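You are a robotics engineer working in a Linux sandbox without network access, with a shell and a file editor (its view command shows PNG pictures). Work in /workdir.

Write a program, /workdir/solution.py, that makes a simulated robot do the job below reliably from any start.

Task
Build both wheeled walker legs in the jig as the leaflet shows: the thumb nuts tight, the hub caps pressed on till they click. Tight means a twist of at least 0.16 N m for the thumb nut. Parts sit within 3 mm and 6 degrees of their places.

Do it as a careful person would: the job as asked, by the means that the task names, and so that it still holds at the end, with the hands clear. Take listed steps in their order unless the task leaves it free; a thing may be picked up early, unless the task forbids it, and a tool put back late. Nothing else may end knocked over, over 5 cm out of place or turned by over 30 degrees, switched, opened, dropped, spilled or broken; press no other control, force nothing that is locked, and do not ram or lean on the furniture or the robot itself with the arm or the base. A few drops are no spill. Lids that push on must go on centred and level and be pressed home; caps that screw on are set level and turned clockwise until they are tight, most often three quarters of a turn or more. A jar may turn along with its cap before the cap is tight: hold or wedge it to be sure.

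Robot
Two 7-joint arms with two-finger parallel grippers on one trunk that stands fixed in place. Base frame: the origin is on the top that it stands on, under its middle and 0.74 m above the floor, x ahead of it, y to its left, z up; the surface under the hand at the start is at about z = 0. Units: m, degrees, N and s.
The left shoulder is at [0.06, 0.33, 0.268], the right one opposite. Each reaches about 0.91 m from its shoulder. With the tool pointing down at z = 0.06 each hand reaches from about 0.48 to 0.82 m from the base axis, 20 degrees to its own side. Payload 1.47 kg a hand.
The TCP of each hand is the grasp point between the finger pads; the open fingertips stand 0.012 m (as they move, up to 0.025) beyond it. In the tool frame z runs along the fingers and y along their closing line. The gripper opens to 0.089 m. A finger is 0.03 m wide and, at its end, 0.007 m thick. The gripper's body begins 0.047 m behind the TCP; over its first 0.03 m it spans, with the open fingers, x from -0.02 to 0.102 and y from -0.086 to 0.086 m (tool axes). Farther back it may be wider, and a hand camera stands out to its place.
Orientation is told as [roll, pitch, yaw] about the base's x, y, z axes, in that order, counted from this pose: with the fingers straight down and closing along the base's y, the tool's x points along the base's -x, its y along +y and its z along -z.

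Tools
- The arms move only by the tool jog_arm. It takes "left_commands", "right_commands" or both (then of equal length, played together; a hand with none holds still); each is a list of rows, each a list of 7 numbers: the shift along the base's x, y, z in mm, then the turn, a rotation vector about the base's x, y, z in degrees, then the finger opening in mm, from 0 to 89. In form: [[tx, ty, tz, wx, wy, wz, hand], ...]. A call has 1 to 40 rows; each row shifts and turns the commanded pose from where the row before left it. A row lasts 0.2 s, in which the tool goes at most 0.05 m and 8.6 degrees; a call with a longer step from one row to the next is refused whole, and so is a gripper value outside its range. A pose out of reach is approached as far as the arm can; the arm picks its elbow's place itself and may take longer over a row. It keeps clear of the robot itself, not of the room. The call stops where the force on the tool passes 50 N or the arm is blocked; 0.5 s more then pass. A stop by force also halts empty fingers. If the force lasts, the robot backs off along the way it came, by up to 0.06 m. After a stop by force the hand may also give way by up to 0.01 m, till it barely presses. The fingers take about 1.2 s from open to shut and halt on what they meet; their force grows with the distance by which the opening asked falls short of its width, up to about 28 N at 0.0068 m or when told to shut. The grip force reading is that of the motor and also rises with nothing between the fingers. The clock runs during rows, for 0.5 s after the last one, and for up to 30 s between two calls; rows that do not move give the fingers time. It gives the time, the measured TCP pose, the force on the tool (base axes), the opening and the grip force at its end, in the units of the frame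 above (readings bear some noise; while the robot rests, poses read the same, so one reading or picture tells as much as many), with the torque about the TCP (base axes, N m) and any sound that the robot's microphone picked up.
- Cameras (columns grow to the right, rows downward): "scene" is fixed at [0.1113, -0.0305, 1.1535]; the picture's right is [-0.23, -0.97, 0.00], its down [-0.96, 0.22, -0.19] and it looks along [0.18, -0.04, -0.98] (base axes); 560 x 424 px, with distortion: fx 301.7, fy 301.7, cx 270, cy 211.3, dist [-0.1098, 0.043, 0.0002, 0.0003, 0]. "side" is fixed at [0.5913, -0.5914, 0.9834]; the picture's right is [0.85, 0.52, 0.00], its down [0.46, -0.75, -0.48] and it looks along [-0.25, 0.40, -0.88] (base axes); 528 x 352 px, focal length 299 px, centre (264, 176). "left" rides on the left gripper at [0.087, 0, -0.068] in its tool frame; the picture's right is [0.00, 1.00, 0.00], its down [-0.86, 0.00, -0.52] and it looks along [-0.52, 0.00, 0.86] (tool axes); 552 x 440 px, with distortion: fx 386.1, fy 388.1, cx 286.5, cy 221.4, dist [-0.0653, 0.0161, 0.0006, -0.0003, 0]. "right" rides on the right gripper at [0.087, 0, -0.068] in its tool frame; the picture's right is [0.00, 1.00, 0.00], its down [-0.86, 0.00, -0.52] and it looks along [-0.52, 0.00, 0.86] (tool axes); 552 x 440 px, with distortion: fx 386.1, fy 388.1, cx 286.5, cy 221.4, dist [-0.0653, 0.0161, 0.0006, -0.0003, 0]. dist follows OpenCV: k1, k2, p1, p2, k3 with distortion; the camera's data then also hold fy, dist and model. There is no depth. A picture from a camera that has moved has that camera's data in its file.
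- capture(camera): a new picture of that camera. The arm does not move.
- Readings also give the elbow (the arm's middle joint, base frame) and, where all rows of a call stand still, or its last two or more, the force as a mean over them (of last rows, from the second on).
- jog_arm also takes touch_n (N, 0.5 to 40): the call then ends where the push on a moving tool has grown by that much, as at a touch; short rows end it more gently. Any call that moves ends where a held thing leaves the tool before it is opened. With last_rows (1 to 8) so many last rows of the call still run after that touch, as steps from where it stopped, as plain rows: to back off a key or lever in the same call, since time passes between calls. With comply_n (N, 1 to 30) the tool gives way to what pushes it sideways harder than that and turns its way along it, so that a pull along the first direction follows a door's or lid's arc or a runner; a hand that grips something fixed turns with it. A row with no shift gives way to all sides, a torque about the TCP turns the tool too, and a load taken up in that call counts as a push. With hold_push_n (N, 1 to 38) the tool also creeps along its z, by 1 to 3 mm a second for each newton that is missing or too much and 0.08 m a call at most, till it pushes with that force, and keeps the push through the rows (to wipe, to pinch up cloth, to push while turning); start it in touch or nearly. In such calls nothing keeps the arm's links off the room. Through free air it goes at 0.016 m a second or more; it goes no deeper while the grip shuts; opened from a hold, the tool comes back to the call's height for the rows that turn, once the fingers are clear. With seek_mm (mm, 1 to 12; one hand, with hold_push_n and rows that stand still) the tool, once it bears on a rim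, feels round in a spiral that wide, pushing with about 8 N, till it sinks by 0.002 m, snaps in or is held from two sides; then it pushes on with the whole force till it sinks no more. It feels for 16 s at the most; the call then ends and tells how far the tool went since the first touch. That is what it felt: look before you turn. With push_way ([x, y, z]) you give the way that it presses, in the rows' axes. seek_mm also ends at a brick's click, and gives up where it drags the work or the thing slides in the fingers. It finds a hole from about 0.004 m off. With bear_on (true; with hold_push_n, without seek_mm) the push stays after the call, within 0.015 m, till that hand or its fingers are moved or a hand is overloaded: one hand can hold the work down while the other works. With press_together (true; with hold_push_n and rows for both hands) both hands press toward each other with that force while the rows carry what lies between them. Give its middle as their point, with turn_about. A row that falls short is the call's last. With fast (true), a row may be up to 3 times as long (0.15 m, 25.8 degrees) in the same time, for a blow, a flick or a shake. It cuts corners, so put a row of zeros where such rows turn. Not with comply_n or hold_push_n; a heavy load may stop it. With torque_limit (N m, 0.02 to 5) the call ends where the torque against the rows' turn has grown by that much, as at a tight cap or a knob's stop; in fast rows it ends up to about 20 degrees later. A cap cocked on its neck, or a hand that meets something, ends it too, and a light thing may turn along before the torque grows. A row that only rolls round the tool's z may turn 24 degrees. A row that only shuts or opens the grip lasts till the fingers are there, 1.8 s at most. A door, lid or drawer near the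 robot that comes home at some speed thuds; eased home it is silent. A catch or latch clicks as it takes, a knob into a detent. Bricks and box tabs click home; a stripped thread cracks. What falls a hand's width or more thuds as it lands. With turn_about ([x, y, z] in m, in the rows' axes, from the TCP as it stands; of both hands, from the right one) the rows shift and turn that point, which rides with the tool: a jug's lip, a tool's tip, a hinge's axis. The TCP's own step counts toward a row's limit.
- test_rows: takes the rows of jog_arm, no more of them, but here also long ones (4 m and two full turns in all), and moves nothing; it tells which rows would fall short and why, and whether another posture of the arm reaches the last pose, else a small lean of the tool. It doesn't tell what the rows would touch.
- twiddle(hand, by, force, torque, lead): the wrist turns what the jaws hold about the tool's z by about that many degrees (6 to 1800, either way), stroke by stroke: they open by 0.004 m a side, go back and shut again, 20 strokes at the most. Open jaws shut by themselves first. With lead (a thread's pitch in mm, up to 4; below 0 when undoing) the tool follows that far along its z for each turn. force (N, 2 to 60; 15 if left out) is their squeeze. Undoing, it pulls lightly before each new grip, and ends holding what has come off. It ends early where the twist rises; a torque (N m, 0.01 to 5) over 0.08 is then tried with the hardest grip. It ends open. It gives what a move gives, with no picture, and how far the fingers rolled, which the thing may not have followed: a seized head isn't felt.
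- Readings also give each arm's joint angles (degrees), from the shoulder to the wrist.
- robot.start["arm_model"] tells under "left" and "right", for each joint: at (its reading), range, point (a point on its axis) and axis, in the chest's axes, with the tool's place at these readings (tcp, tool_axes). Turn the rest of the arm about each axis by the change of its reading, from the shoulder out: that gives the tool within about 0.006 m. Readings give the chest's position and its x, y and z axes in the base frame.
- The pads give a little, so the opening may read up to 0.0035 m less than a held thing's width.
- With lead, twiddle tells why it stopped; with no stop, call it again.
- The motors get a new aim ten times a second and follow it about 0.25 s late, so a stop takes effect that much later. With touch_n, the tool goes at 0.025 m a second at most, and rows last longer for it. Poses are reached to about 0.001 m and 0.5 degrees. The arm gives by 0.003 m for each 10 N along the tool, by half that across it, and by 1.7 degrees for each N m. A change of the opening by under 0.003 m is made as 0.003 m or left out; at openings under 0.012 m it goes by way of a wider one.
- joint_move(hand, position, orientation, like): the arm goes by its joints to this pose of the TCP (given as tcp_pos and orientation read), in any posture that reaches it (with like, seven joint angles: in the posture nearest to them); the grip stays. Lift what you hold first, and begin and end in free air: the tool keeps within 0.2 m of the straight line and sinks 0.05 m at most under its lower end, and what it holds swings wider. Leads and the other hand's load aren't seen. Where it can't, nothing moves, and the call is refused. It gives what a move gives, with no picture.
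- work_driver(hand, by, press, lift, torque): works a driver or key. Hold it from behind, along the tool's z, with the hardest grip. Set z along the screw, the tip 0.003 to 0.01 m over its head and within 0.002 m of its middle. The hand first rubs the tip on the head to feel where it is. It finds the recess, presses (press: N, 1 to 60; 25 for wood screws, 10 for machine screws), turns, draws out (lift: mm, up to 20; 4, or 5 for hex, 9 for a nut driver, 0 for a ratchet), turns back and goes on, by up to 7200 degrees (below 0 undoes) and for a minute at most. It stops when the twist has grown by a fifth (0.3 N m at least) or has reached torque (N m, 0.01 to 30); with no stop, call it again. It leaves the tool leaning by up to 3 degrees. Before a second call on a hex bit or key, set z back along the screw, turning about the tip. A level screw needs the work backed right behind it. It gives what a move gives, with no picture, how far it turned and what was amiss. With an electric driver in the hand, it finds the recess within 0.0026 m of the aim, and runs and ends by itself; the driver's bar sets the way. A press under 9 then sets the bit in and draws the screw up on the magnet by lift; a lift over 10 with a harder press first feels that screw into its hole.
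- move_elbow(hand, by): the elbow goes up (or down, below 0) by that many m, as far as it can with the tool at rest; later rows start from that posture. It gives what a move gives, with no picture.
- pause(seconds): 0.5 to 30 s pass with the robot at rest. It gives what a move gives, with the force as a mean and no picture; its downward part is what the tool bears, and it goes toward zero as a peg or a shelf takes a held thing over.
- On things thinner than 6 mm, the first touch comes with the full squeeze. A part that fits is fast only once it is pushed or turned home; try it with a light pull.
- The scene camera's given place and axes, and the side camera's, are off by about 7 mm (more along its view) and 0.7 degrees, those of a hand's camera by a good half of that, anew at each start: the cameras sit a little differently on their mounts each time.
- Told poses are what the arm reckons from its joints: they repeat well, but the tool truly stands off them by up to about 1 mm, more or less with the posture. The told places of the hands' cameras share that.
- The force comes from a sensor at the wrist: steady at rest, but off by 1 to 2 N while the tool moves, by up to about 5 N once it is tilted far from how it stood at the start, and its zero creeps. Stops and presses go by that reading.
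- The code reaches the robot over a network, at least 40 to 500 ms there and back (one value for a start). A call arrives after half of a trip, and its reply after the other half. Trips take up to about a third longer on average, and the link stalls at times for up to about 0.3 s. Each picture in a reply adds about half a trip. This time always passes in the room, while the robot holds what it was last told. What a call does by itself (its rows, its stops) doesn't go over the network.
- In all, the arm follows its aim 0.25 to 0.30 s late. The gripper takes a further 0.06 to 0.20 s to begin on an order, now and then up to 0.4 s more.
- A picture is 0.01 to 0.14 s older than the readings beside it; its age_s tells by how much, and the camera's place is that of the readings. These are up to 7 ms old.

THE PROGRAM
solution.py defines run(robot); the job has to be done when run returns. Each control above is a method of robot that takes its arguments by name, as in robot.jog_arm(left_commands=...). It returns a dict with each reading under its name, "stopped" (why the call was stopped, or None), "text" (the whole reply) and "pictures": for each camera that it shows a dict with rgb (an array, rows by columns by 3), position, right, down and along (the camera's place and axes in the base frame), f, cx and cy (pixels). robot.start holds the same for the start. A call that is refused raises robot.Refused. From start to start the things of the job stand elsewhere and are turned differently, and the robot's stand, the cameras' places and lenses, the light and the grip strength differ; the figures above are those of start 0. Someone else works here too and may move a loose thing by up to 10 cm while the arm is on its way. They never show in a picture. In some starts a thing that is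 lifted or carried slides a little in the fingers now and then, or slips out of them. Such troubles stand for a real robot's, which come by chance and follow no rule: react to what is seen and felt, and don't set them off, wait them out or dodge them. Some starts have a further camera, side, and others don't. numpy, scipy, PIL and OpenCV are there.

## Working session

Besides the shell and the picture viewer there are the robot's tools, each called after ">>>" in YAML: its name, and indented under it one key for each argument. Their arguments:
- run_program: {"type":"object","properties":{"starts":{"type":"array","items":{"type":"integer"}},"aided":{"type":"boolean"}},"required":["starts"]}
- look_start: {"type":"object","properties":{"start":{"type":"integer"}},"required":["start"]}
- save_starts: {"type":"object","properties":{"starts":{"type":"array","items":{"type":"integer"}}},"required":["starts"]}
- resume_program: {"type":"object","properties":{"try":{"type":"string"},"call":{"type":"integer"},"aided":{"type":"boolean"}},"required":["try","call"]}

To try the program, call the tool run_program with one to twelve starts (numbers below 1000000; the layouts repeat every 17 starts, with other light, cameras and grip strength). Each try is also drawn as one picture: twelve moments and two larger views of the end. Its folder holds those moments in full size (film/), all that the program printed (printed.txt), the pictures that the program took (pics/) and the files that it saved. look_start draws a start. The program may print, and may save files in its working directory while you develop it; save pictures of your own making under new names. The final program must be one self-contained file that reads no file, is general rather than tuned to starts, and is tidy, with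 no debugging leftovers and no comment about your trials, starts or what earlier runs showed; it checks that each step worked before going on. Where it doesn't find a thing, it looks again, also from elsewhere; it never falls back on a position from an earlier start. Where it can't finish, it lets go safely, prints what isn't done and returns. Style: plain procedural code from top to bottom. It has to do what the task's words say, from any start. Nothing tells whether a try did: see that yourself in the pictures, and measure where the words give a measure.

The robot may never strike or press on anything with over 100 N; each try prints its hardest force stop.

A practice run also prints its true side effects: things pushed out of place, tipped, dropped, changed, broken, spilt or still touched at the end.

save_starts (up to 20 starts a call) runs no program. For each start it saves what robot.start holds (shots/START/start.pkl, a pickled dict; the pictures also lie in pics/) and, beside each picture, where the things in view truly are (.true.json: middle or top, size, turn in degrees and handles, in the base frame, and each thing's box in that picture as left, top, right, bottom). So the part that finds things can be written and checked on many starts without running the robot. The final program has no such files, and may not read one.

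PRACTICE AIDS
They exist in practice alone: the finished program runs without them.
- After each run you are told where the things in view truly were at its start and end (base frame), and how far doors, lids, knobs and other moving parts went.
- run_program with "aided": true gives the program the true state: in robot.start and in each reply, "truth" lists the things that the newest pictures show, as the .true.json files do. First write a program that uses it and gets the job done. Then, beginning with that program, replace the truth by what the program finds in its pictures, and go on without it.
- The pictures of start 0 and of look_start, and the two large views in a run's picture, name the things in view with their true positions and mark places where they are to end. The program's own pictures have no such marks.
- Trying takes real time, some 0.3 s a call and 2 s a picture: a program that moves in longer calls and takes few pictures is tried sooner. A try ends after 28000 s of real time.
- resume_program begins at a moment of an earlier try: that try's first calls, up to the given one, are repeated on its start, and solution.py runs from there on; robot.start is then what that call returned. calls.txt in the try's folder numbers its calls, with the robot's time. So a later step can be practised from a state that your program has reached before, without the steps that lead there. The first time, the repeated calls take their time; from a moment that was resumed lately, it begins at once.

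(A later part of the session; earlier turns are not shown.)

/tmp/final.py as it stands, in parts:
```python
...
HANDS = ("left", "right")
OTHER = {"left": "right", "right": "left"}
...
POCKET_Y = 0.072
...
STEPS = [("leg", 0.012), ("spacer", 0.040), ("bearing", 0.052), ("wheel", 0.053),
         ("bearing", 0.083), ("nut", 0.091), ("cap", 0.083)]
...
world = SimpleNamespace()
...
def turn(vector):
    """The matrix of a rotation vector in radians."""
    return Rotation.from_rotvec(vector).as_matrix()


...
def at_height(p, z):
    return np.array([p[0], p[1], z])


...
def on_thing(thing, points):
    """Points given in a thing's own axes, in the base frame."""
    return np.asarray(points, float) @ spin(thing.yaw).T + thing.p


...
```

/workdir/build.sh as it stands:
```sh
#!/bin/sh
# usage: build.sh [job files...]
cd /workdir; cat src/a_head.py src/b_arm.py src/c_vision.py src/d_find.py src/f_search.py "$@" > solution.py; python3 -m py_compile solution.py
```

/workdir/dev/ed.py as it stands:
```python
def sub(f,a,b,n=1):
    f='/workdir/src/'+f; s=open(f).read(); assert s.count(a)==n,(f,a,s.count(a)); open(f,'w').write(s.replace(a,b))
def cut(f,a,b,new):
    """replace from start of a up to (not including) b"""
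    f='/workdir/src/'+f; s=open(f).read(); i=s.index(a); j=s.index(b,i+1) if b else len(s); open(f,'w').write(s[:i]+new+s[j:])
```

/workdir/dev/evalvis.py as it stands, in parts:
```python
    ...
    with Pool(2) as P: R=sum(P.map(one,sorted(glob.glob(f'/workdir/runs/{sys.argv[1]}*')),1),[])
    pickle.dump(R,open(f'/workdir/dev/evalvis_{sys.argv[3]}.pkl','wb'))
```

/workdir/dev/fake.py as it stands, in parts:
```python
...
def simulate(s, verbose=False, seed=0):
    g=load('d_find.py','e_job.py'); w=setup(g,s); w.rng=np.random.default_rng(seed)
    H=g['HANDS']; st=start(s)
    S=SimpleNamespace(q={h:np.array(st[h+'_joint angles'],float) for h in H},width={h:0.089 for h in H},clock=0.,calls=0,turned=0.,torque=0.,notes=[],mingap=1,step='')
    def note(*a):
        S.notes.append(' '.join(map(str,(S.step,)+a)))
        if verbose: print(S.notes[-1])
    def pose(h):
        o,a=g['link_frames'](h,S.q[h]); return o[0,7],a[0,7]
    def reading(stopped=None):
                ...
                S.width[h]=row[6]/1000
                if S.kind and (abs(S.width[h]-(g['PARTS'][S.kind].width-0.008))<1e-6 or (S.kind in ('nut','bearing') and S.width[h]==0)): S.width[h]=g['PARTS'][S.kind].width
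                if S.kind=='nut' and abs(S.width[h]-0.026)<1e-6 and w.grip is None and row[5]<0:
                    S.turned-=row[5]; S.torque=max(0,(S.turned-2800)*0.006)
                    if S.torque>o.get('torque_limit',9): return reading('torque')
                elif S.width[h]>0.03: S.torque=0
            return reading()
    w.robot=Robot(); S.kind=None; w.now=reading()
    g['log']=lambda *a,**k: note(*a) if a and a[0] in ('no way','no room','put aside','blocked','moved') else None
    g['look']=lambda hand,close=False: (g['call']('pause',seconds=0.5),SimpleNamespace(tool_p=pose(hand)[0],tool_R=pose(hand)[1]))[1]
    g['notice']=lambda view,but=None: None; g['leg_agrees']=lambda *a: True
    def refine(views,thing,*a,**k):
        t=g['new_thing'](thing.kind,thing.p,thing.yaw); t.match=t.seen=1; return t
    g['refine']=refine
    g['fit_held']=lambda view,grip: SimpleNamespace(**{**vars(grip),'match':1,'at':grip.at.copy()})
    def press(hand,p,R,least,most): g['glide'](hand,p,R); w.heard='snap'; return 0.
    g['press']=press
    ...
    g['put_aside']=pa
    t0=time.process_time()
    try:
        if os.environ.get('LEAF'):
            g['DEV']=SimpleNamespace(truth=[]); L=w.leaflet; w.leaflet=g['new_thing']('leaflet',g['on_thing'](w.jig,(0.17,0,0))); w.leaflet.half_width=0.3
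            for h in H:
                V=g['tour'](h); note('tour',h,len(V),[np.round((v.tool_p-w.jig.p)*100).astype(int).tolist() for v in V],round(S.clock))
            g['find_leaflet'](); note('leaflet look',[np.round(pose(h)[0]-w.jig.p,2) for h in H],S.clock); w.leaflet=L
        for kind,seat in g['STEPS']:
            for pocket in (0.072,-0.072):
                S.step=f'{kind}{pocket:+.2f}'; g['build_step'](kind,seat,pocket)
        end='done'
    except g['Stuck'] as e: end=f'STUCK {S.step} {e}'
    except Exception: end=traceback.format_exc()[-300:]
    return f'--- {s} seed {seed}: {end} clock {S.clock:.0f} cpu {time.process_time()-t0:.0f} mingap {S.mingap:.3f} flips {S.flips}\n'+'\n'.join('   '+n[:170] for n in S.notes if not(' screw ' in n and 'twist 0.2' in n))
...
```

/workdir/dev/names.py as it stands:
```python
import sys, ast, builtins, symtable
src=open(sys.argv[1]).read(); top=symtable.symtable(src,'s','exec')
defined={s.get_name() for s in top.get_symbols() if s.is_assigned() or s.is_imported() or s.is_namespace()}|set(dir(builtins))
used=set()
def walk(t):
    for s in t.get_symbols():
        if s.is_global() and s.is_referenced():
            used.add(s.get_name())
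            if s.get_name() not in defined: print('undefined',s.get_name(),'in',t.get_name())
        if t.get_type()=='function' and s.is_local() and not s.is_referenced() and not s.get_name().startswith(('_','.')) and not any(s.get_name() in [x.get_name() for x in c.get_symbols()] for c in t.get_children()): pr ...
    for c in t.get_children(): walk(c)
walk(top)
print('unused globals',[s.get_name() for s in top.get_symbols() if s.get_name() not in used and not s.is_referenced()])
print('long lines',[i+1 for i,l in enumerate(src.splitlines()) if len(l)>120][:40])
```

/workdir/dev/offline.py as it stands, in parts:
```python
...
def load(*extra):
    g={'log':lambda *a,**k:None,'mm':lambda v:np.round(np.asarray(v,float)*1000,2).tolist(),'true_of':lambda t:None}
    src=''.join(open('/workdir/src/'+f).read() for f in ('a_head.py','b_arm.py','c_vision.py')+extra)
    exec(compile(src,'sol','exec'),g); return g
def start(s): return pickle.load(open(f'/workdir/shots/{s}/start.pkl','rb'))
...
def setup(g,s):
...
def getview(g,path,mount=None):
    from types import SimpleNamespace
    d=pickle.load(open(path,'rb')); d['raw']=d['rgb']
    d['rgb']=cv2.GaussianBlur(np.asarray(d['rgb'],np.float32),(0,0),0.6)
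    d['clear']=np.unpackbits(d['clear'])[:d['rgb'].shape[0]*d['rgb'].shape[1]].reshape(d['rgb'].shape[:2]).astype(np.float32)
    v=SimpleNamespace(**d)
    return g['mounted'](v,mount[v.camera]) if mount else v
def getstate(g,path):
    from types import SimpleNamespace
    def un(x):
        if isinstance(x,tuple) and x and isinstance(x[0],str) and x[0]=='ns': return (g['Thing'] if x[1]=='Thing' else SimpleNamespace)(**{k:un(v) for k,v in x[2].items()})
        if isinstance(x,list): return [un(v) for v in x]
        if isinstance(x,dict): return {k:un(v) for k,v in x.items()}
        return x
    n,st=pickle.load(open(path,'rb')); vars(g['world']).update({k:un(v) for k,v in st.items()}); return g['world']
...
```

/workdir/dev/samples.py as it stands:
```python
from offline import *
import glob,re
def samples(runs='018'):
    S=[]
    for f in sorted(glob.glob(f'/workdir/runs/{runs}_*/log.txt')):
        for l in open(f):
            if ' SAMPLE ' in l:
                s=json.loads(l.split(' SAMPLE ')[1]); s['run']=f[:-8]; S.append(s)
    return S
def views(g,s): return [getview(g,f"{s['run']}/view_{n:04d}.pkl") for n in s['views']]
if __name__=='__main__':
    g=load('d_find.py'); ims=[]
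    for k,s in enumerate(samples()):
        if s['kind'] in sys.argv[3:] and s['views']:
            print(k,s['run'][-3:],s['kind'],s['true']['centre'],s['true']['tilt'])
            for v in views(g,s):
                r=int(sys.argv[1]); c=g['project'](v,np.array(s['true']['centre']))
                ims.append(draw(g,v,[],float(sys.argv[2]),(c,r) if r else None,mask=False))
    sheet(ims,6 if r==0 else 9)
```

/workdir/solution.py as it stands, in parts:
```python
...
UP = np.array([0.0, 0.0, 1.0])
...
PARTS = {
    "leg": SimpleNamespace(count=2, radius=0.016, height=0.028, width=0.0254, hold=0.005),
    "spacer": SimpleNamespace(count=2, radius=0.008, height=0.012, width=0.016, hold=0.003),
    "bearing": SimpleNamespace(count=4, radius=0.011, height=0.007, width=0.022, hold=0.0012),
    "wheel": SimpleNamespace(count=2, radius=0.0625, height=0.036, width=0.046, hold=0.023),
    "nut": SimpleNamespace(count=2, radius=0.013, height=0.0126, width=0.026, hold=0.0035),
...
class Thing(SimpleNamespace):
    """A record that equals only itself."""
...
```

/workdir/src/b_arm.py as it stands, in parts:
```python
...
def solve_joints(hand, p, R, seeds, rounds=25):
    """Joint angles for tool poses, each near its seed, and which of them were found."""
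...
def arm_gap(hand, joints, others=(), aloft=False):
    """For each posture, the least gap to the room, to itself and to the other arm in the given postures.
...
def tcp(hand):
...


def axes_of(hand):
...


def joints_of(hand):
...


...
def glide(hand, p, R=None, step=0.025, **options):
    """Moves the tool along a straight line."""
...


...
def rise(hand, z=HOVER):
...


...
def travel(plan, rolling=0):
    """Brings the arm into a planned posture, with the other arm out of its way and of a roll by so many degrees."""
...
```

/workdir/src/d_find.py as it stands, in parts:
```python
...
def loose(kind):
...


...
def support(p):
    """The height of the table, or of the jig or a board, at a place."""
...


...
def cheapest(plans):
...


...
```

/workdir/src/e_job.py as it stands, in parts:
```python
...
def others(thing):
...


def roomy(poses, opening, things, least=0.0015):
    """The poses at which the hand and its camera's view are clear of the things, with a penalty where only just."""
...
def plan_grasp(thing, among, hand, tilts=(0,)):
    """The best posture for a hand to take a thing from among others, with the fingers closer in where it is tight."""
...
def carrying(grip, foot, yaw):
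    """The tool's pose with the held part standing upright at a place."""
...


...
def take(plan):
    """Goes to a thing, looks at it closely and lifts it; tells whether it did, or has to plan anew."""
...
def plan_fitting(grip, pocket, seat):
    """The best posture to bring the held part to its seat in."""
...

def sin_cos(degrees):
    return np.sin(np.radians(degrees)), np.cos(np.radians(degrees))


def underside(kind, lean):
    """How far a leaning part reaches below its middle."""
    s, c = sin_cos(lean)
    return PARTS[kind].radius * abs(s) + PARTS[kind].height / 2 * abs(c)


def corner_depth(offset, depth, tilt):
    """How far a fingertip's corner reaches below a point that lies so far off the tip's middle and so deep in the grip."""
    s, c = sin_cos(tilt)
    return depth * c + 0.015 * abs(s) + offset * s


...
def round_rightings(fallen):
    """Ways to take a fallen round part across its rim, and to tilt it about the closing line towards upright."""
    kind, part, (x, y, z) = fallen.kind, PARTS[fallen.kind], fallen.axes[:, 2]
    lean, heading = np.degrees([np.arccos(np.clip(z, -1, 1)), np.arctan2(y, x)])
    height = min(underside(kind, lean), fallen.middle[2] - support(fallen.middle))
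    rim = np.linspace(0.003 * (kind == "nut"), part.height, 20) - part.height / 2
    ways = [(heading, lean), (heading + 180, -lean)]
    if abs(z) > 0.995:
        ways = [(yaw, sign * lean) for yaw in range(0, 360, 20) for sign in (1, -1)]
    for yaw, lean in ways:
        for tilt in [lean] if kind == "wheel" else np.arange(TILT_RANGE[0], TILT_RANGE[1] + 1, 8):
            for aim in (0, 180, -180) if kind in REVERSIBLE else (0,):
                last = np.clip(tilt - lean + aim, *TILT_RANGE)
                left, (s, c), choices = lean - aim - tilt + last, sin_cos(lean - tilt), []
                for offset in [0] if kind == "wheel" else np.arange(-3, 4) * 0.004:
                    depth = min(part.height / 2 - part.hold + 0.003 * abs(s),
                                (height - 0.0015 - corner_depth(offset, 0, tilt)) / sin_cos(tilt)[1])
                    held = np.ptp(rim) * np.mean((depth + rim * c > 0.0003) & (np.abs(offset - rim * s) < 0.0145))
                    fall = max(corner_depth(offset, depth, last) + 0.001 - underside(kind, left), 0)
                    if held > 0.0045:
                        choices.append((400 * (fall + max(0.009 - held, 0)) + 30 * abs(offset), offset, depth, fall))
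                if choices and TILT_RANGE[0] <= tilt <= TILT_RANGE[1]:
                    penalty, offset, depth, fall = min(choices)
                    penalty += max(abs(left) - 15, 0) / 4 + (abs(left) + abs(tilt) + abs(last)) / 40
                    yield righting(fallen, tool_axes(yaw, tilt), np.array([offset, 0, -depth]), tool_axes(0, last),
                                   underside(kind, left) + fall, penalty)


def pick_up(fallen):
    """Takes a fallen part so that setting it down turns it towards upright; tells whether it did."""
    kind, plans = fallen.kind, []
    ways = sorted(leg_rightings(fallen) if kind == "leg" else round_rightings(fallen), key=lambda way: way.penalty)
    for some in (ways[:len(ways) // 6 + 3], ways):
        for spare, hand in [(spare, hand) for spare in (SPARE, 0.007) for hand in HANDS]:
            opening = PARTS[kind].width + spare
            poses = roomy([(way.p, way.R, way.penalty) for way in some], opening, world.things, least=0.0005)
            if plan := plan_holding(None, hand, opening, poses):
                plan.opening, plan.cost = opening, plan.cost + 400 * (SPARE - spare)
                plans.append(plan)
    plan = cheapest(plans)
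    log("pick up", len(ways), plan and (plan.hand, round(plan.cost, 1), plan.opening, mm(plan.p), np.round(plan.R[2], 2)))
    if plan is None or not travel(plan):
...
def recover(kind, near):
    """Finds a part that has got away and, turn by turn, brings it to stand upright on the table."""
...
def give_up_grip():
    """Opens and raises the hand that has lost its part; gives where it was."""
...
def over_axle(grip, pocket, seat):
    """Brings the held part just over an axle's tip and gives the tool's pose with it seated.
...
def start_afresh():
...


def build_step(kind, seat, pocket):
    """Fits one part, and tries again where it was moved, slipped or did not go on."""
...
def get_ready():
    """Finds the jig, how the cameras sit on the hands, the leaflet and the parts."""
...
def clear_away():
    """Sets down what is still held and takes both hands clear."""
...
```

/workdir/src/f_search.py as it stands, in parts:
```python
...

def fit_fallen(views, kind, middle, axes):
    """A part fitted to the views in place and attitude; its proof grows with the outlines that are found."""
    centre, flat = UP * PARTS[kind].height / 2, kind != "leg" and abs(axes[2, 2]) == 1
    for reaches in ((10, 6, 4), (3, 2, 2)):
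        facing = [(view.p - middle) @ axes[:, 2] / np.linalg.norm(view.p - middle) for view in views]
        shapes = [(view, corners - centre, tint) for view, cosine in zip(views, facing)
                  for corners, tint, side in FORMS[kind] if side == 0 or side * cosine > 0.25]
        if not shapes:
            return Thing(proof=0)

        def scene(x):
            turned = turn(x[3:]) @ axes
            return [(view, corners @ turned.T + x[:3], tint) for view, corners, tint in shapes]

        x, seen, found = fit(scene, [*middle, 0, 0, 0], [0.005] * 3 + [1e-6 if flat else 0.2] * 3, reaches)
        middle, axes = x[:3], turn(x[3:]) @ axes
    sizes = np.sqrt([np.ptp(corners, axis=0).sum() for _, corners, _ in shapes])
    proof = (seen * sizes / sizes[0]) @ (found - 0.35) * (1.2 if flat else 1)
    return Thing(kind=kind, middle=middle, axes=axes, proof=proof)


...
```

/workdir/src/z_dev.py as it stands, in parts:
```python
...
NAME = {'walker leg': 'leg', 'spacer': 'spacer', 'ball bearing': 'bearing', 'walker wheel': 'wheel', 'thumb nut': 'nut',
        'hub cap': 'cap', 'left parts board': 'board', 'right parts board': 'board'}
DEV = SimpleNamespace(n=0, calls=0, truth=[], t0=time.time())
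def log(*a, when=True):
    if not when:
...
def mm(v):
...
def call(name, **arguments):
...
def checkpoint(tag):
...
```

```bash
cd /workdir && python3 - <<'E'
import sys; sys.path.insert(0,'/workdir/dev')
from ed import *
sub('e_job.py','''    height = min(underside(kind, lean), fallen.middle[2] - support(fallen.middle))
''','''    height = underside(kind, lean)
''')
sub('e_job.py','''    kind, plans = fallen.kind, []
''','''    kind, plans = fallen.kind, []
    above = fallen.middle[2] - underside(kind, np.degrees(np.arccos(fallen.axes[2, 2].clip(-1, 1)))) - support(fallen.middle)
    fallen.middle[2] -= above * (abs(above) < 0.003)
''')
s=open('/workdir/dev/fake.py').read()
s=s.replace("load('d_find.py','e_job.py')","load('d_find.py','f_search.py','e_job.py')")
s=s.replace("""        for kind,seat in g['STEPS']:
""","""        if os.environ.get('RESCUE'):
            rng=np.random.default_rng(s); g['put_aside']=pa0; S.flips=0
            for kind,lean in (('leg',90),('leg',35),('leg',0),('nut',180),('nut',90),('cap',180),('cap',90),('spacer',90),('spacer',40),('bearing',0),('bearing',90),('wheel',25)):
                S.step=f'{kind} {lean}'; S.kind=kind; w.things.remove(old:=g['loose'](kind)[0]); g['start_afresh']()
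                for _ in range(300):
                    p=w.jig.p+rng.uniform([-0.2,-0.4,0],[0.15,0.4,0]); yaw=rng.uniform(0,360)
                    if g['free_round'](g['new_thing'](kind,p,yaw),w.things)>0.015: break
                f=g['Thing'](kind=kind,middle=p+[0,0,g['underside'](kind,lean)],axes=g['spin'](yaw)@g['turn']([np.radians(lean),0,0]))
                lift0=g['lift']; rel={}
                def lf(grip):
                    p_,R_=pose(grip.hand); rel.update(at=R_.T@(f.middle-p_),axes=R_.T@f.axes,R=R_); lift0(grip)
                lg0=g['let_go']
                def lg(h,k):
                    p_,R_=pose(h); rel.update(end=R_@rel['axes'],mid=p_+R_@rel['at'],R2=R_,p2=p_); lg0(h,k)
                g['lift']=lf; g['let_go']=lg; t1=time.process_time()
                try:
                    if g['pick_up'](f):
                        g['put_aside'](w.grip); w.things.pop(); l2=np.degrees(np.arccos(rel['end'][2,2].clip(-1,1)))
                        B=g['gripper_balls'](0.03); low=((B[:,:3]@rel['R2'].T+rel['p2'])[:,2]-B[:,3]+0.012)
                        note('R',np.round(p,2),'tilt',np.degrees(np.arcsin(rel['R'][2,:2])).round(),'->',np.degrees(np.arcsin(rel['R2'][2,:2])).round(),'at',g['mm'](rel['at']),'left',round(l2),'drop',round(1000*(rel['mid'][2]+0.012-g['underside'](kind,l2)),1),'body',round(1000*low[:4].min()),f'cpu {time.process_time()-t1:.0f}')
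                    else: note('R no grasp',np.round(p,2))
                except g['Stuck'] as e: note('R',e); w.grip=None
                g['lift']=lift0; g['let_go']=lg0; w.things.append(old)
        for kind,seat in g['STEPS']*(not os.environ.get('RESCUE')):
""")
s=s.replace("if a and a[0] in ('no way','no room','put aside','blocked','moved')","if a and a[0] in ('no way','no room','blocked','moved')+('put aside',)*(not os.environ.get('RESCUE'))")
open('/workdir/dev/fake.py','w').write(s)
E
cd dev && time RESCUE=1 python3 fake.py 1 4
```

```text
--- 1 seed 0: done clock 472 cpu 42 mingap 0.006 flips 0
   leg 90 R [0.49 0.23 0.  ] tilt [  0. -20.] -> [-0. 45.] at [10.0, -0.0, 20.97] left 25 drop -0.0 body 68 cpu 6
   leg 35 R [0.26 0.33 0.  ] tilt [  0. -20.] -> [-0. 15.] at [10.0, -0.0, 20.97] left 0 drop -0.0 body 90 cpu 6
   leg 0 R [ 0.19 -0.22  0.  ] tilt [ 0. -0.] -> [-0. -0.] at [10.0, -0.0, 15.97] left 0 drop 0.0 body 89 cpu 5
   nut 180 R [0.49 0.13 0.  ] tilt [-8. -0.] -> [56.  0.] at [0.0, 0.0, 22.21] left 116 drop 0.5 body 18 cpu 3
   nut 90 travel failed right (array([ 43.,  -4.,  34., 156., 153., -70., -20.]), array([ 0.193, -0.294,  0.029]))
   nut 90 R no grasp [ 0.2  -0.31  0.  ]
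   cap 180 R [ 0.21 -0.32  0.  ] tilt [-32.  -0.] -> [56. -0.] at [0.0, -0.0, 19.11] left 92 drop -0.0 body 24 cpu 3
   cap 90 R [0.35 0.31 0.  ] tilt [-24.   0.] -> [56. -0.] at [-4.0, 0.0, 15.56] left 10 drop -0.0 body 19 cpu 3
   spacer 90 R [ 0.2  -0.39  0.  ] tilt [-16.   0.] -> [56. -0.] at [-4.0, 0.0, 23.91] left 18 drop 2.7 body 18 cpu 3
   spacer 40 R [0.35 0.25 0.  ] tilt [ 8. -0.] -> [-32.   0.] at [12.0, 0.0, 20.7] left 0 drop 0.4 body 27 cpu 3
   bearing 0 R [0.31 0.24 0.  ] tilt [ 0. -0.] -> [-0.  0.] at [0.0, 0.0, 23.12] left 0 drop -0.0 body 86 cpu 3
   bearing 90 R [ 0.35 -0.39  0.  ] tilt [-16.   0.] -> [56. -0.] at [-12.0, -0.0, 22.98] left 162 drop 0.0 body 20 cpu 4
   wheel 25 R [0.2  0.19 0.  ] tilt [-25.   0.] -> [ 0. -0.] at [-0.0, -0.0, 28.3] left 0 drop -0.0 body 105 cpu 3
--- 4 seed 0: done clock 530 cpu 39 mingap 0.011 flips 0
   leg 90 R [ 0.47 -0.49  0.  ] tilt [  0. -20.] -> [-0. 45.] at [10.0, 0.0, 20.97] left 25 drop 0.0 body 68 cpu 5
   leg 35 R [ 0.46 -0.51  0.  ] tilt [ -0. -20.] -> [-0. 15.] at [10.0, 0.0, 20.97] left 0 drop -0.0 body 90 cpu 4
   leg 0 R [ 0.34 -0.35  0.  ] tilt [0. 0.] -> [0. 0.] at [10.0, -0.0, 15.97] left 0 drop -0.0 body 89 cpu 5
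   nut 180 R [ 0.42 -0.47  0.  ] tilt [-32.  -0.] -> [56. -0.] at [12.0, 0.0, 21.16] left 92 drop 12.3 body 18 cpu 3
   nut 90 R [0.25 0.23 0.  ] tilt [-24.   0.] -> [56. -0.] at [-8.0, -0.0, 22.6] left 10 drop -0.0 body 18 cpu 3
   cap 180 R [ 0.14 -0.14  0.  ] tilt [-32.   0.] -> [56. -0.] at [-0.0, -0.0, 19.11] left 92 drop -0.0 body 24 cpu 4
   cap 90 R [ 0.18 -0.41  0.  ] tilt [ 8. -0.] -> [56. -0.] at [0.0, 0.0, 15.33] left 42 drop 0.0 body 24 cpu 3
   spacer 90 R [0.14 0.02 0.  ] tilt [-16.  -0.] -> [56. -0.] at [-4.0, 0.0, 23.91] left 18 drop 2.7 body 18 cpu 3
   spacer 40 R [ 0.47 -0.44  0.  ] tilt [-32.  -0.] -> [ 8. -0.] at [4.0, -0.0, 22.38] left 0 drop 0.5 body 97 cpu 2
   bearing 0 R [ 0.17 -0.41  0.  ] tilt [ 8. -0.] -> [ 8. -0.] at [-12.0, -0.0, 23.52] left 0 drop -0.0 body 97 cpu 3
   bearing 90 R [0.29 0.11 0.  ] tilt [-16.   0.] -> [56. -0.] at [-12.0, -0.0, 22.98] left 18 drop -0.0 body 20 cpu 3
   wheel 25 R [0.16 0.14 0.  ] tilt [25. -0.] -> [ 0. -0.] at [-0.0, 0.0, 28.3] left 0 drop -0.0 body 105 cpu 3
real	0m43.302s
user	1m21.154s
sys	0m0.847s
```

```bash
cd /workdir/dev && cat > t_ways.py <<'E'
from offline import *
g=load('d_find.py','f_search.py','e_job.py'); w=setup(g,1)
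for kind,lean in (('nut',180),('nut',90),('cap',180),('bearing',0),('spacer',0),('nut',0)):
    f=g['Thing'](kind=kind,middle=np.array([0.3,0.4,g['underside'](kind,lean)]),axes=g['turn']([0,np.radians(lean),0]))
    W=sorted(g['round_rightings'](f),key=lambda w:w.penalty); seen=set()
    print(kind,lean,len(W))
    for x in W:
        t1=round(np.degrees(np.arcsin(x.R[2,0]))); t2=round(np.degrees(np.arcsin(x.axes[0,2])))
        if (t1,t2) in seen: continue
        seen.add((t1,t2)); at=x.R.T@(f.middle-x.p); drop=np.linalg.norm(x.at-at)
        print('   ',t1,t2,'off',g['mm'](at[0]),'depth',g['mm'](g['tip_depth'](g['PARTS'][kind].width)-at[2]),'centre h',g['mm'](drop),'pen',round(x.penalty,1))
        if len(seen)>(9 if lean==180 else 4): break
E
python3 t_ways.py
```

```text
nut 180 432
    56 -32 off -12.0 depth 4.14 centre h 18.82 pen 27.5
    48 -32 off -12.0 depth 3.84 centre h 18.57 pen 28.9
    -32 56 off 12.0 depth 3.79 centre h 25.5 pen 29.7
    -24 56 off 8.0 depth 2.14 centre h 21.26 pen 30.4
    40 -32 off -12.0 depth 3.75 centre h 18.49 pen 30.5
    -16 56 off 4.0 depth 1.84 centre h 17.78 pen 30.9
    -8 56 off 0.0 depth 2.74 centre h 14.97 pen 31.3
    32 -32 off -12.0 depth 3.79 centre h 18.52 pen 32.5
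    0 56 off -4.0 depth 2.8 centre h 14.3 pen 33.2
    24 -32 off -8.0 depth 2.14 centre h 15.0 pen 33.8
nut 90 24
    -24 56 off -8.0 depth 2.35 centre h 8.46 pen 2.5
    -16 56 off -8.0 depth 5.37 centre h 10.01 pen 3.2
    40 -32 off -0.0 depth 2.43 centre h 11.01 pen 3.4
    48 -32 off 0.0 depth 0.53 centre h 9.4 pen 3.5
    -32 56 off -4.0 depth 1.69 centre h 11.06 pen 4.2
cap 180 432
    56 -32 off 0.0 depth -1.67 centre h 23.44 pen 23.8
    -32 56 off 0.0 depth 4.19 centre h 23.44 pen 23.8
    48 -32 off 0.0 depth 0.53 centre h 24.91 pen 25.8
    -24 56 off -0.0 depth 5.91 centre h 24.91 pen 25.8
    40 -32 off -0.0 depth 2.43 centre h 25.89 pen 27.8
    -16 56 off -0.0 depth 5.83 centre h 25.89 pen 27.8
    32 -32 off -0.0 depth 4.19 centre h 26.37 pen 29.8
    -8 56 off 0.0 depth 5.42 centre h 26.37 pen 29.8
    24 -32 off 0.0 depth 5.91 centre h 26.34 pen 31.8
    0 56 off 0.0 depth 5.0 centre h 26.34 pen 31.8
bearing 0 540
    0 0 off 0.0 depth 2.0 centre h 3.5 pen 1.5
    -8 -8 off 12.0 depth 1.6 centre h 3.5 pen 2.4
    8 8 off -12.0 depth 1.6 centre h 3.5 pen 2.4
    -16 -16 off 12.0 depth 1.22 centre h 3.5 pen 2.9
    16 16 off -12.0 depth 1.22 centre h 3.5 pen 2.9
spacer 0 1296
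    0 0 off 0.0 depth 3.0 centre h 6.0 pen 0.2
    -8 -8 off 8.0 depth 3.42 centre h 6.0 pen 0.6
    8 8 off -8.0 depth 3.42 centre h 6.0 pen 0.6
    -16 -16 off 12.0 depth 3.82 centre h 6.0 pen 1.2
    16 16 off -12.0 depth 3.82 centre h 6.0 pen 1.2
nut 0 432
    0 0 off 0.0 depth 2.8 centre h 6.3 pen 0.1
    -8 -8 off 4.0 depth 3.22 centre h 6.3 pen 0.5
    8 8 off -4.0 depth 3.22 centre h 6.3 pen 0.5
    -16 -16 off 12.0 depth 3.63 centre h 6.3 pen 1.2
    16 16 off -12.0 depth 3.63 centre h 6.3 pen 1.2
```

```bash
cd /workdir && python3 - <<'E'
import sys; sys.path.insert(0,'/workdir/dev')
from ed import *
sub('e_job.py','(depth + rim * c > 0.0003) & (np.abs(offset - rim * s) < 0.0145)','(depth + rim * c > 0.0015) & (np.abs(offset - rim * s) < 0.0135)')
sub('e_job.py','if held > 0.0045:','if held > 0.0032:')
sub('e_job.py','penalty += max(abs(left) - 15, 0) / 4 + (abs(left) + abs(tilt) + abs(last)) / 40','penalty += np.interp(abs(left), [0, 15, 100, 108], [0, 0.4, 22, 30]) + (abs(tilt) + abs(last)) / 40')
sub('e_job.py','part.hold + 0.003 * abs(s)','part.hold + 0.002 * abs(s)')
E
cat > src/x_exp3.py <<'E'


# practice only: let parts fall, and recover them
def truths(kind):
    DEV.calls += 1
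    return [(t['centre'], t['tilt']) for t in world.robot.capture(camera='scene').get('truth', []) if NAME.get(t['name']) == kind]


def drop_one(kind, rng, on_axle=False):
    start_afresh()
    for _ in range(4):
        plan = cheapest(plan_grasp(t, others(t), h) for t in loose(kind) for h in HANDS)
        if plan is None:
            return
        if take(plan):
            break
        rise(plan.hand)
    else:
        return
    grip, hand = world.grip, plan.hand
    if on_axle:
        pocket = POCKET_Y if hand == 'left' else -POCKET_Y
        fitting = plan_fitting(grip, pocket, dict(STEPS)[kind])
        if fitting and travel(fitting):
            grip.yaw, grip.backing = fitting.yaw, fitting.backing
            if kind == 'leg':
                glide(hand, *carrying(grip, on_thing(world.jig, (0, pocket + 0.006, 0.07)), world.jig.yaw + 2))
            else:
                over_axle(grip, pocket, dict(STEPS)[kind])
    else:
        lean = rng.uniform(38, 56)
        R = (turn(axes_of(hand)[:, 0] * np.radians(lean * rng.choice([-1, 1]))) if kind == 'leg' else turn(axes_of(hand)[:, 1] * np.radians(lean * (kind != 'wheel' or 0.3)))) @ axes_of(hand)
        p = at_height(tcp(hand), rng.uniform(0.08, 0.13))
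        for share in (1, 0.6, 0):
            Rs = turn(share * Rotation.from_matrix(R @ axes_of(hand).T).as_rotvec()) @ axes_of(hand)
            q, found = solve_joints(hand, p, Rs, joints_of(hand))
            if found[0] and arm_gap(hand, q, [joints_of(OTHER[hand])])[0] > 0.015 and np.abs(q - joints_of(hand)).max() < 90 and roomy([(p, Rs, 0)], 0.05, world.things):
                glide(hand, p, Rs, touch_n=6)
                break
    near = give_up_grip()
    call('pause', seconds=1)
    log('===== FELL', kind, on_axle, truths(kind))
    try:
        recover(kind, near)
        log('RECOVERED', kind, mm(world.things[-1].p), truths(kind))
    except Stuck as why:
        log('STUCK', why, truths(kind))
        clear_away()


def run(robot):
    import traceback
    world.robot, world.now, world.heard, world.grip = robot, robot.start, "", None
    world.rng, world.things, world.lost_at = np.random.default_rng(0), [], {}
    world.stacks = {POCKET_Y: [], -POCKET_Y: []}
    world.opening, world.mount = dict.fromkeys(HANDS, 0.089), dict.fromkeys(HANDS, np.zeros(6))
    key = int(abs(sum(robot.start['pictures']['left']['position'])) * 1e5)
    rng = np.random.default_rng(key)
    get_ready()
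    checkpoint('0')
    todo = [[('nut', 0), ('leg', 0), ('cap', 0), ('spacer', 0)],
            [('cap', 0), ('nut', 0), ('leg', 1), ('bearing', 0)],
            [('nut', 0), ('nut', 0), ('wheel', 0), ('cap', 0)],
            [('legs', 0), ('spacer', 1), ('nut', 1), ('bearing', 1)]][key % 4]
    for kind, on_axle in todo:
        if world.now['clock'] > 750:
            break
        try:
            if kind == 'legs':
                for pocket in world.stacks:
                    build_step('leg', 0.012, pocket)
            else:
                drop_one(kind, rng, on_axle)
        except Exception:
            log('CRASH', traceback.format_exc())
            world.grip = None
            for hand in HANDS:
                rise(hand)
    log('END')
E
cat > dev/t_search2.py <<'E'
from samples import *
g=load('d_find.py','f_search.py','e_job.py','z_dev.py')
S=samples()
for k in (1,2,11,14,15,25,10):
    s=S[k]; V=views(g,s); c=np.array(s['true']['centre']); kind=s['kind']
    w=getstate(g,f"{s['run']}/state_d{s['first']}.pkl"); w.things=w.things[:-1]; g['DEV'].truth=V[0].truth
    g['log']=lambda *a,**k: print(*a)
    V=[g['without_known'](v,kind) for v in V]
    t0=time.time(); f=g['make_out'](V,kind,c+[0.012,-0.01,0]); print('  ->',f and g['standing'](f),round(time.time()-t0,1))
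    for v in V+[g['without_known'](getview(g,f"{s['run']}/view_{s['first']:04d}.pkl"),kind)]:
        t0=time.time(); H=g['spot']([v],kind,0.006,0.4,signs=g['PROBES'] if kind in g['REVERSIBLE'] else g['PATCHES'])
        print('     hints',[(round(h.score,2),round(g['apart'](h.p,c)*1000)) for h in H if g['on_table'](h.p) and not g['behind_leaflet'](v,h.p)],round(time.time()-t0,1))
E
cd dev; export OMP_NUM_THREADS=1 OPENBLAS_NUM_THREADS=1; python3 t_search2.py; python3 t_ways.py | head -18; python3 - <<'E'
import pickle,glob
for f in sorted(glob.glob('/workdir/shots/*/start.pkl'),key=lambda f:int(f.split('/')[-2])):
    s=int(f.split('/')[-2])
    if s>100: print(s,s%17,int(abs(sum(pickle.load(open(f,'rb'))['pictures']['left']['position']))*1e5)%4,end=' | ')
E
```

```text
make_out leg [397.0, -247.0, 45.0] [148, 151, 154] [0.82, 0.81] [385.4, -237.0, 14.0] lean 1 proof 6.2 | [387.3, -237.3, 14.4] lean 96 proof 1.5 | [387.7, -237.2, 14.1] lean 95 proof 1.1 || true [0.385, -0.237] z[0.0, 0.09] tilt 0 yaw -95.0
  -> Thing(kind='leg', p=array([ 0.3854, -0.237 ,  0.    ]), yaw=-5.1627312472423394, built=False) 4.8
     hints [(0.68, 7), (0.42, 85)] 0.9
     hints [(0.85, 10), (0.47, 135), (0.47, 85), (0.44, 177), (0.4, 207)] 0.7
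     hints [(0.82, 6), (0.41, 91)] 0.8
     hints [(0.66, 4), (0.44, 171)] 0.7
make_out leg [370.0, -42.0, 27.0] [102, 105, 108] [0.94, 0.92] [355.4, -1.1, 26.1] lean 88 proof 3.9 | [355.3, -1.2, 26.6] lean 89 proof 2.3 | [354.2, -1.3, 26.4] lean 31 proof 0.3 || true [0.358, -0.032] z[0.01, 0.044] tilt 90 yaw -176.0
  -> None 4.6
     hints [(0.78, 45), (0.45, 138), (0.43, 69), (0.43, 74)] 0.7
     hints [(0.91, 36), (0.57, 161), (0.52, 156), (0.51, 102), (0.5, 101)] 0.7
     hints [(0.88, 28), (0.52, 99), (0.48, 112), (0.47, 118)] 0.8
     hints [(0.9, 40), (0.49, 107), (0.49, 104), (0.43, 120)] 0.8
make_out nut [349.0, 192.0, 6.0] [272, 275, 278] [0.68, 0.66, 0.63, 0.62] [336.3, 202.1, 6.5] lean 180 proof 2.8 | [336.1, 202.1, 3.8] lean 0 proof 2.3 | [336.1, 201.2, 4.5] lean 40 proof 1.2 || true [0.337, 0.202] z[0.0, 0.013] tilt 180 yaw -164.0
  -> None 3.0
     hints [(1.0, 3), (0.57, 256), (0.55, 270), (0.54, 127), (0.54, 88), (0.51, 274)] 0.0
     hints [(0.52, 90), (0.48, 248), (0.45, 247), (0.45, 122)] 0.0
     hints [(1.0, 2), (0.62, 141), (0.56, 87), (0.53, 127), (0.49, 280), (0.44, 276)] 0.0
     hints [(0.91, 325), (0.77, 300), (0.67, 278), (0.65, 323), (0.64, 335), (0.62, 14)] 0.0
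make_out cap [458.0, -154.0, 25.0] [343, 346, 349] [1.0, 1.0, 1.0, 1.0] [446.0, -143.4, 24.4] lean 0 proof 1.9 | [446.0, -143.4, 20.6] lean 180 proof 0.8 | [447.8, -143.7, 24.5] lean 56 proof 0.7 || true [0.446, -0.144] z[0.012, 0.038] tilt 0 yaw -79.0
  -> None 2.7
     hints [(1.0, 8), (0.53, 15), (0.49, 96), (0.48, 86), (0.45, 189), (0.45, 118)] 0.0
     hints [(1.0, 10), (0.76, 15), (0.56, 86), (0.56, 15), (0.47, 125), (0.45, 108)] 0.0
     hints [(1.0, 11), (0.79, 12), (0.56, 23), (0.55, 112), (0.53, 144), (0.51, 80)] 0.0
     hints [(0.65, 119), (0.57, 192), (0.54, 179), (0.43, 136), (0.4, 152)] 0.0
make_out wheel [214.0, -92.0, 38.0] [371, 374, 377] [1.0, 1.0, 0.91, 0.91] [202.0, -82.3, 37.5] lean 21 proof 2.5 || true [0.202, -0.082] z[-0.004, 0.08] tilt 22 yaw 174.0
  -> None 1.6
     hints [(0.95, 8), (0.66, 38), (0.65, 30), (0.53, 147), (0.52, 38), (0.43, 95)] 0.0
     hints [(0.89, 10), (0.69, 46), (0.65, 55), (0.53, 154), (0.51, 28), (0.48, 107)] 0.0
     hints [(0.95, 7), (0.69, 162), (0.66, 38), (0.61, 96), (0.58, 31), (0.5, 147)] 0.0
     hints [(0.82, 63), (0.73, 27), (0.69, 69), (0.47, 72), (0.42, 156), (0.42, 30)] 0.0
make_out spacer [378.0, 102.0, 10.0] [189, 192, 195] [0.78, 0.76, 0.68, 0.63] [365.8, 112.2, 9.7] lean 43 proof 3.3 | [355.8, 111.2, 12.8] lean 84 proof 1.2 | [404.2, 107.7, 16.0] lean 66 proof 0.5 || true [0.366, 0.112] z[-0.002, 0.021] tilt 42 yaw -61.0
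  -> None 2.1
     hints [(0.82, 79), (0.79, 64), (0.79, 80), (0.77, 63), (0.77, 58), (0.76, 13)] 0.0
     hints [(0.83, 58), (0.79, 49), (0.77, 4), (0.74, 70), (0.74, 76), (0.73, 54)] 0.0
     hints [(0.76, 5), (0.71, 79), (0.7, 19), (0.64, 63), (0.64, 66), (0.63, 71)] 0.0
     hints [(0.71, 18), (0.57, 5), (0.56, 136), (0.54, 144), (0.52, 164), (0.52, 76)] 0.0
make_out bearing [483.0, -544.0, 4.0] [242, 245, 248] [0.74, 0.72, 0.93, 0.86] [471.3, -533.7, 3.0] lean 0 proof 2.8 | [469.2, -534.1, 2.2] lean 29 proof 2.8 | [469.6, -535.9, 3.6] lean 41 proof 1.7 || true [0.471, -0.534] z[0.0, 0.007] tilt 180 yaw -38.0
  -> Thing(kind='bearing', p=array([ 0.4713, -0.5337,  0.    ]), yaw=7.098835107028548e-09, built=False) 2.1
     hints [(0.88, 3)] 0.1
     hints [(0.9, 2)] 0.1
     hints [(0.92, 2)] 0.1
     hints [(0.94, 4)] 0.0
nut 180 432
    56 -32 off -12.0 depth 4.14 centre h 18.82 pen 26.3
    -32 56 off 8.0 depth 1.29 centre h 20.79 pen 27.7
    48 -32 off -12.0 depth 3.84 centre h 18.57 pen 27.7
    -24 56 off 8.0 depth 2.14 centre h 21.26 pen 29.3
    0 -32 off 0.0 depth 2.8 centre h 12.23 pen 32.5
    8 -32 off -0.0 depth 2.74 centre h 13.18 pen 32.7
    -8 -32 off 0.0 depth 2.74 centre h 11.27 pen 32.8
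    -16 -32 off 12.0 depth 3.35 centre h 9.64 pen 33.0
    -24 -32 off 12.0 depth 3.61 centre h 8.05 pen 33.1
    0 56 off -4.0 depth 2.8 centre h 14.3 pen 33.2
nut 90 24
    -24 56 off -8.0 depth 2.35 centre h 8.46 pen 2.8
    -16 56 off -8.0 depth 4.72 centre h 10.01 pen 3.2
    40 -32 off -0.0 depth 2.43 centre h 11.01 pen 3.9
    48 -32 off 0.0 depth 0.53 centre h 9.4 pen 4.3
    -32 56 off -4.0 depth 1.69 centre h 11.06 pen 5.0
cap 180 432
```

```bash
cd /workdir && python3 - <<'E'
import sys; sys.path.insert(0,'/workdir/dev')
from ed import *
sub('f_search.py','''    proof = (seen * sizes / sizes[0]) @ (found - 0.35) * (1.2 if flat else 1)
    return Thing(kind=kind, middle=middle, axes=axes, proof=proof)
''','''    afloat = middle[2] - underside(kind, lean_of(axes)) - support(middle)
    likely = 1.15 + 0.25 * np.exp(-(afloat / 0.002) ** 2) if flat else 1.0
    return Thing(kind=kind, middle=middle - UP * afloat * (abs(afloat) < 0.003), axes=axes,
                 proof=likely * (seen * sizes / sizes[0]) @ (found - 0.35))
''')
sub('f_search.py','''def fit_fallen(''','''def sin_cos(degrees):
    return np.sin(np.radians(degrees)), np.cos(np.radians(degrees))


def lean_of(axes):
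    return np.degrees(np.arccos(np.clip(axes[2, 2], -1, 1)))


def underside(kind, lean):
    """How far a leaning part reaches below its middle."""
    s, c = sin_cos(lean)
    return PARTS[kind].radius * abs(s) + PARTS[kind].height / 2 * abs(c)


def fit_fallen(''')
cut('e_job.py','def sin_cos','def corner_depth','')
cut('e_job.py','    above = fallen.middle[2] - underside','    ways = sorted(','')
sub('e_job.py','''    lean, heading = np.degrees([np.arccos(np.clip(z, -1, 1)), np.arctan2(y, x)])
''','''    lean, heading = lean_of(fallen.axes), np.degrees(np.arctan2(y, x))
''')
E
cd dev; export OMP_NUM_THREADS=1 OPENBLAS_NUM_THREADS=1; python3 t_search2.py | grep make_out | cut -c1-220; cd ..; ./build.sh src/e_job.py src/z_dev.py src/x_exp3.py; python3 dev/names.py solution.py | grep -v "unused local"
```

```text
make_out leg [397.0, -247.0, 45.0] [148, 151, 154] [0.82, 0.81] [385.4, -237.0, 14.2] lean 1 proof 6.2 | [387.3, -237.3, 14.4] lean 96 proof 1.5 | [387.7, -237.2, 14.1] lean 95 proof 1.1 || true [0.385, -0.237] z[0.0, 0.
make_out leg [370.0, -42.0, 27.0] [102, 105, 108] [0.94, 0.92] [355.4, -1.1, 28.4] lean 88 proof 3.9 | [355.3, -1.2, 28.2] lean 89 proof 2.3 | [354.2, -1.3, 26.4] lean 31 proof 0.3 || true [0.358, -0.032] z[0.01, 0.044] 
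make_out nut [349.0, 192.0, 6.0] [272, 275, 278] [0.68, 0.66, 0.63, 0.62] [336.3, 202.1, 6.3] lean 180 proof 3.3 | [336.1, 202.1, 6.3] lean 0 proof 2.3 | [336.1, 201.2, 4.5] lean 40 proof 1.2 || true [0.337, 0.202] z[0.0
make_out cap [458.0, -154.0, 25.0] [343, 346, 349] [1.0, 1.0, 1.0, 1.0] [446.0, -143.4, 25.0] lean 0 proof 2.2 | [446.0, -143.4, 20.6] lean 180 proof 0.8 | [447.8, -143.7, 24.5] lean 56 proof 0.7 || true [0.446, -0.144] 
make_out wheel [214.0, -92.0, 38.0] [371, 374, 377] [1.0, 1.0, 0.91, 0.91] [202.0, -82.3, 39.3] lean 21 proof 2.5 || true [0.202, -0.082] z[-0.004, 0.08] tilt 22 yaw 174.0
make_out spacer [378.0, 102.0, 10.0] [189, 192, 195] [0.78, 0.76, 0.68, 0.63] [365.8, 112.2, 9.9] lean 43 proof 3.3 | [355.8, 111.2, 12.8] lean 84 proof 1.2 | [404.2, 107.7, 16.0] lean 66 proof 0.5 || true [0.366, 0.112]
make_out bearing [483.0, -544.0, 4.0] [242, 245, 248] [0.74, 0.72, 0.93, 0.86] [471.3, -533.7, 3.5] lean 0 proof 3.3 | [469.2, -534.1, 2.2] lean 29 proof 2.8 | [469.6, -535.9, 3.6] lean 41 proof 1.7 || true [0.471, -0.53
unused globals ['TUBE', 'run', 'os', 'restore']
long lines [493, 1410, 1430, 1534, 1603, 1743, 1758, 1765, 1771, 1837, 1849, 2059, 2061, 2073, 2093, 2131, 2140, 2166, 2171]
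```

```bash
cd /workdir && python3 - <<'E'
import sys; sys.path.insert(0,'/workdir/dev')
from ed import *
sub('f_search.py','middle - UP * afloat * (abs(afloat) < 0.003)','middle - UP * 0.5 * afloat * (abs(afloat) < 0.003)')
E
./build.sh src/e_job.py src/z_dev.py src/x_exp3.py
```

```text
(no output)
```

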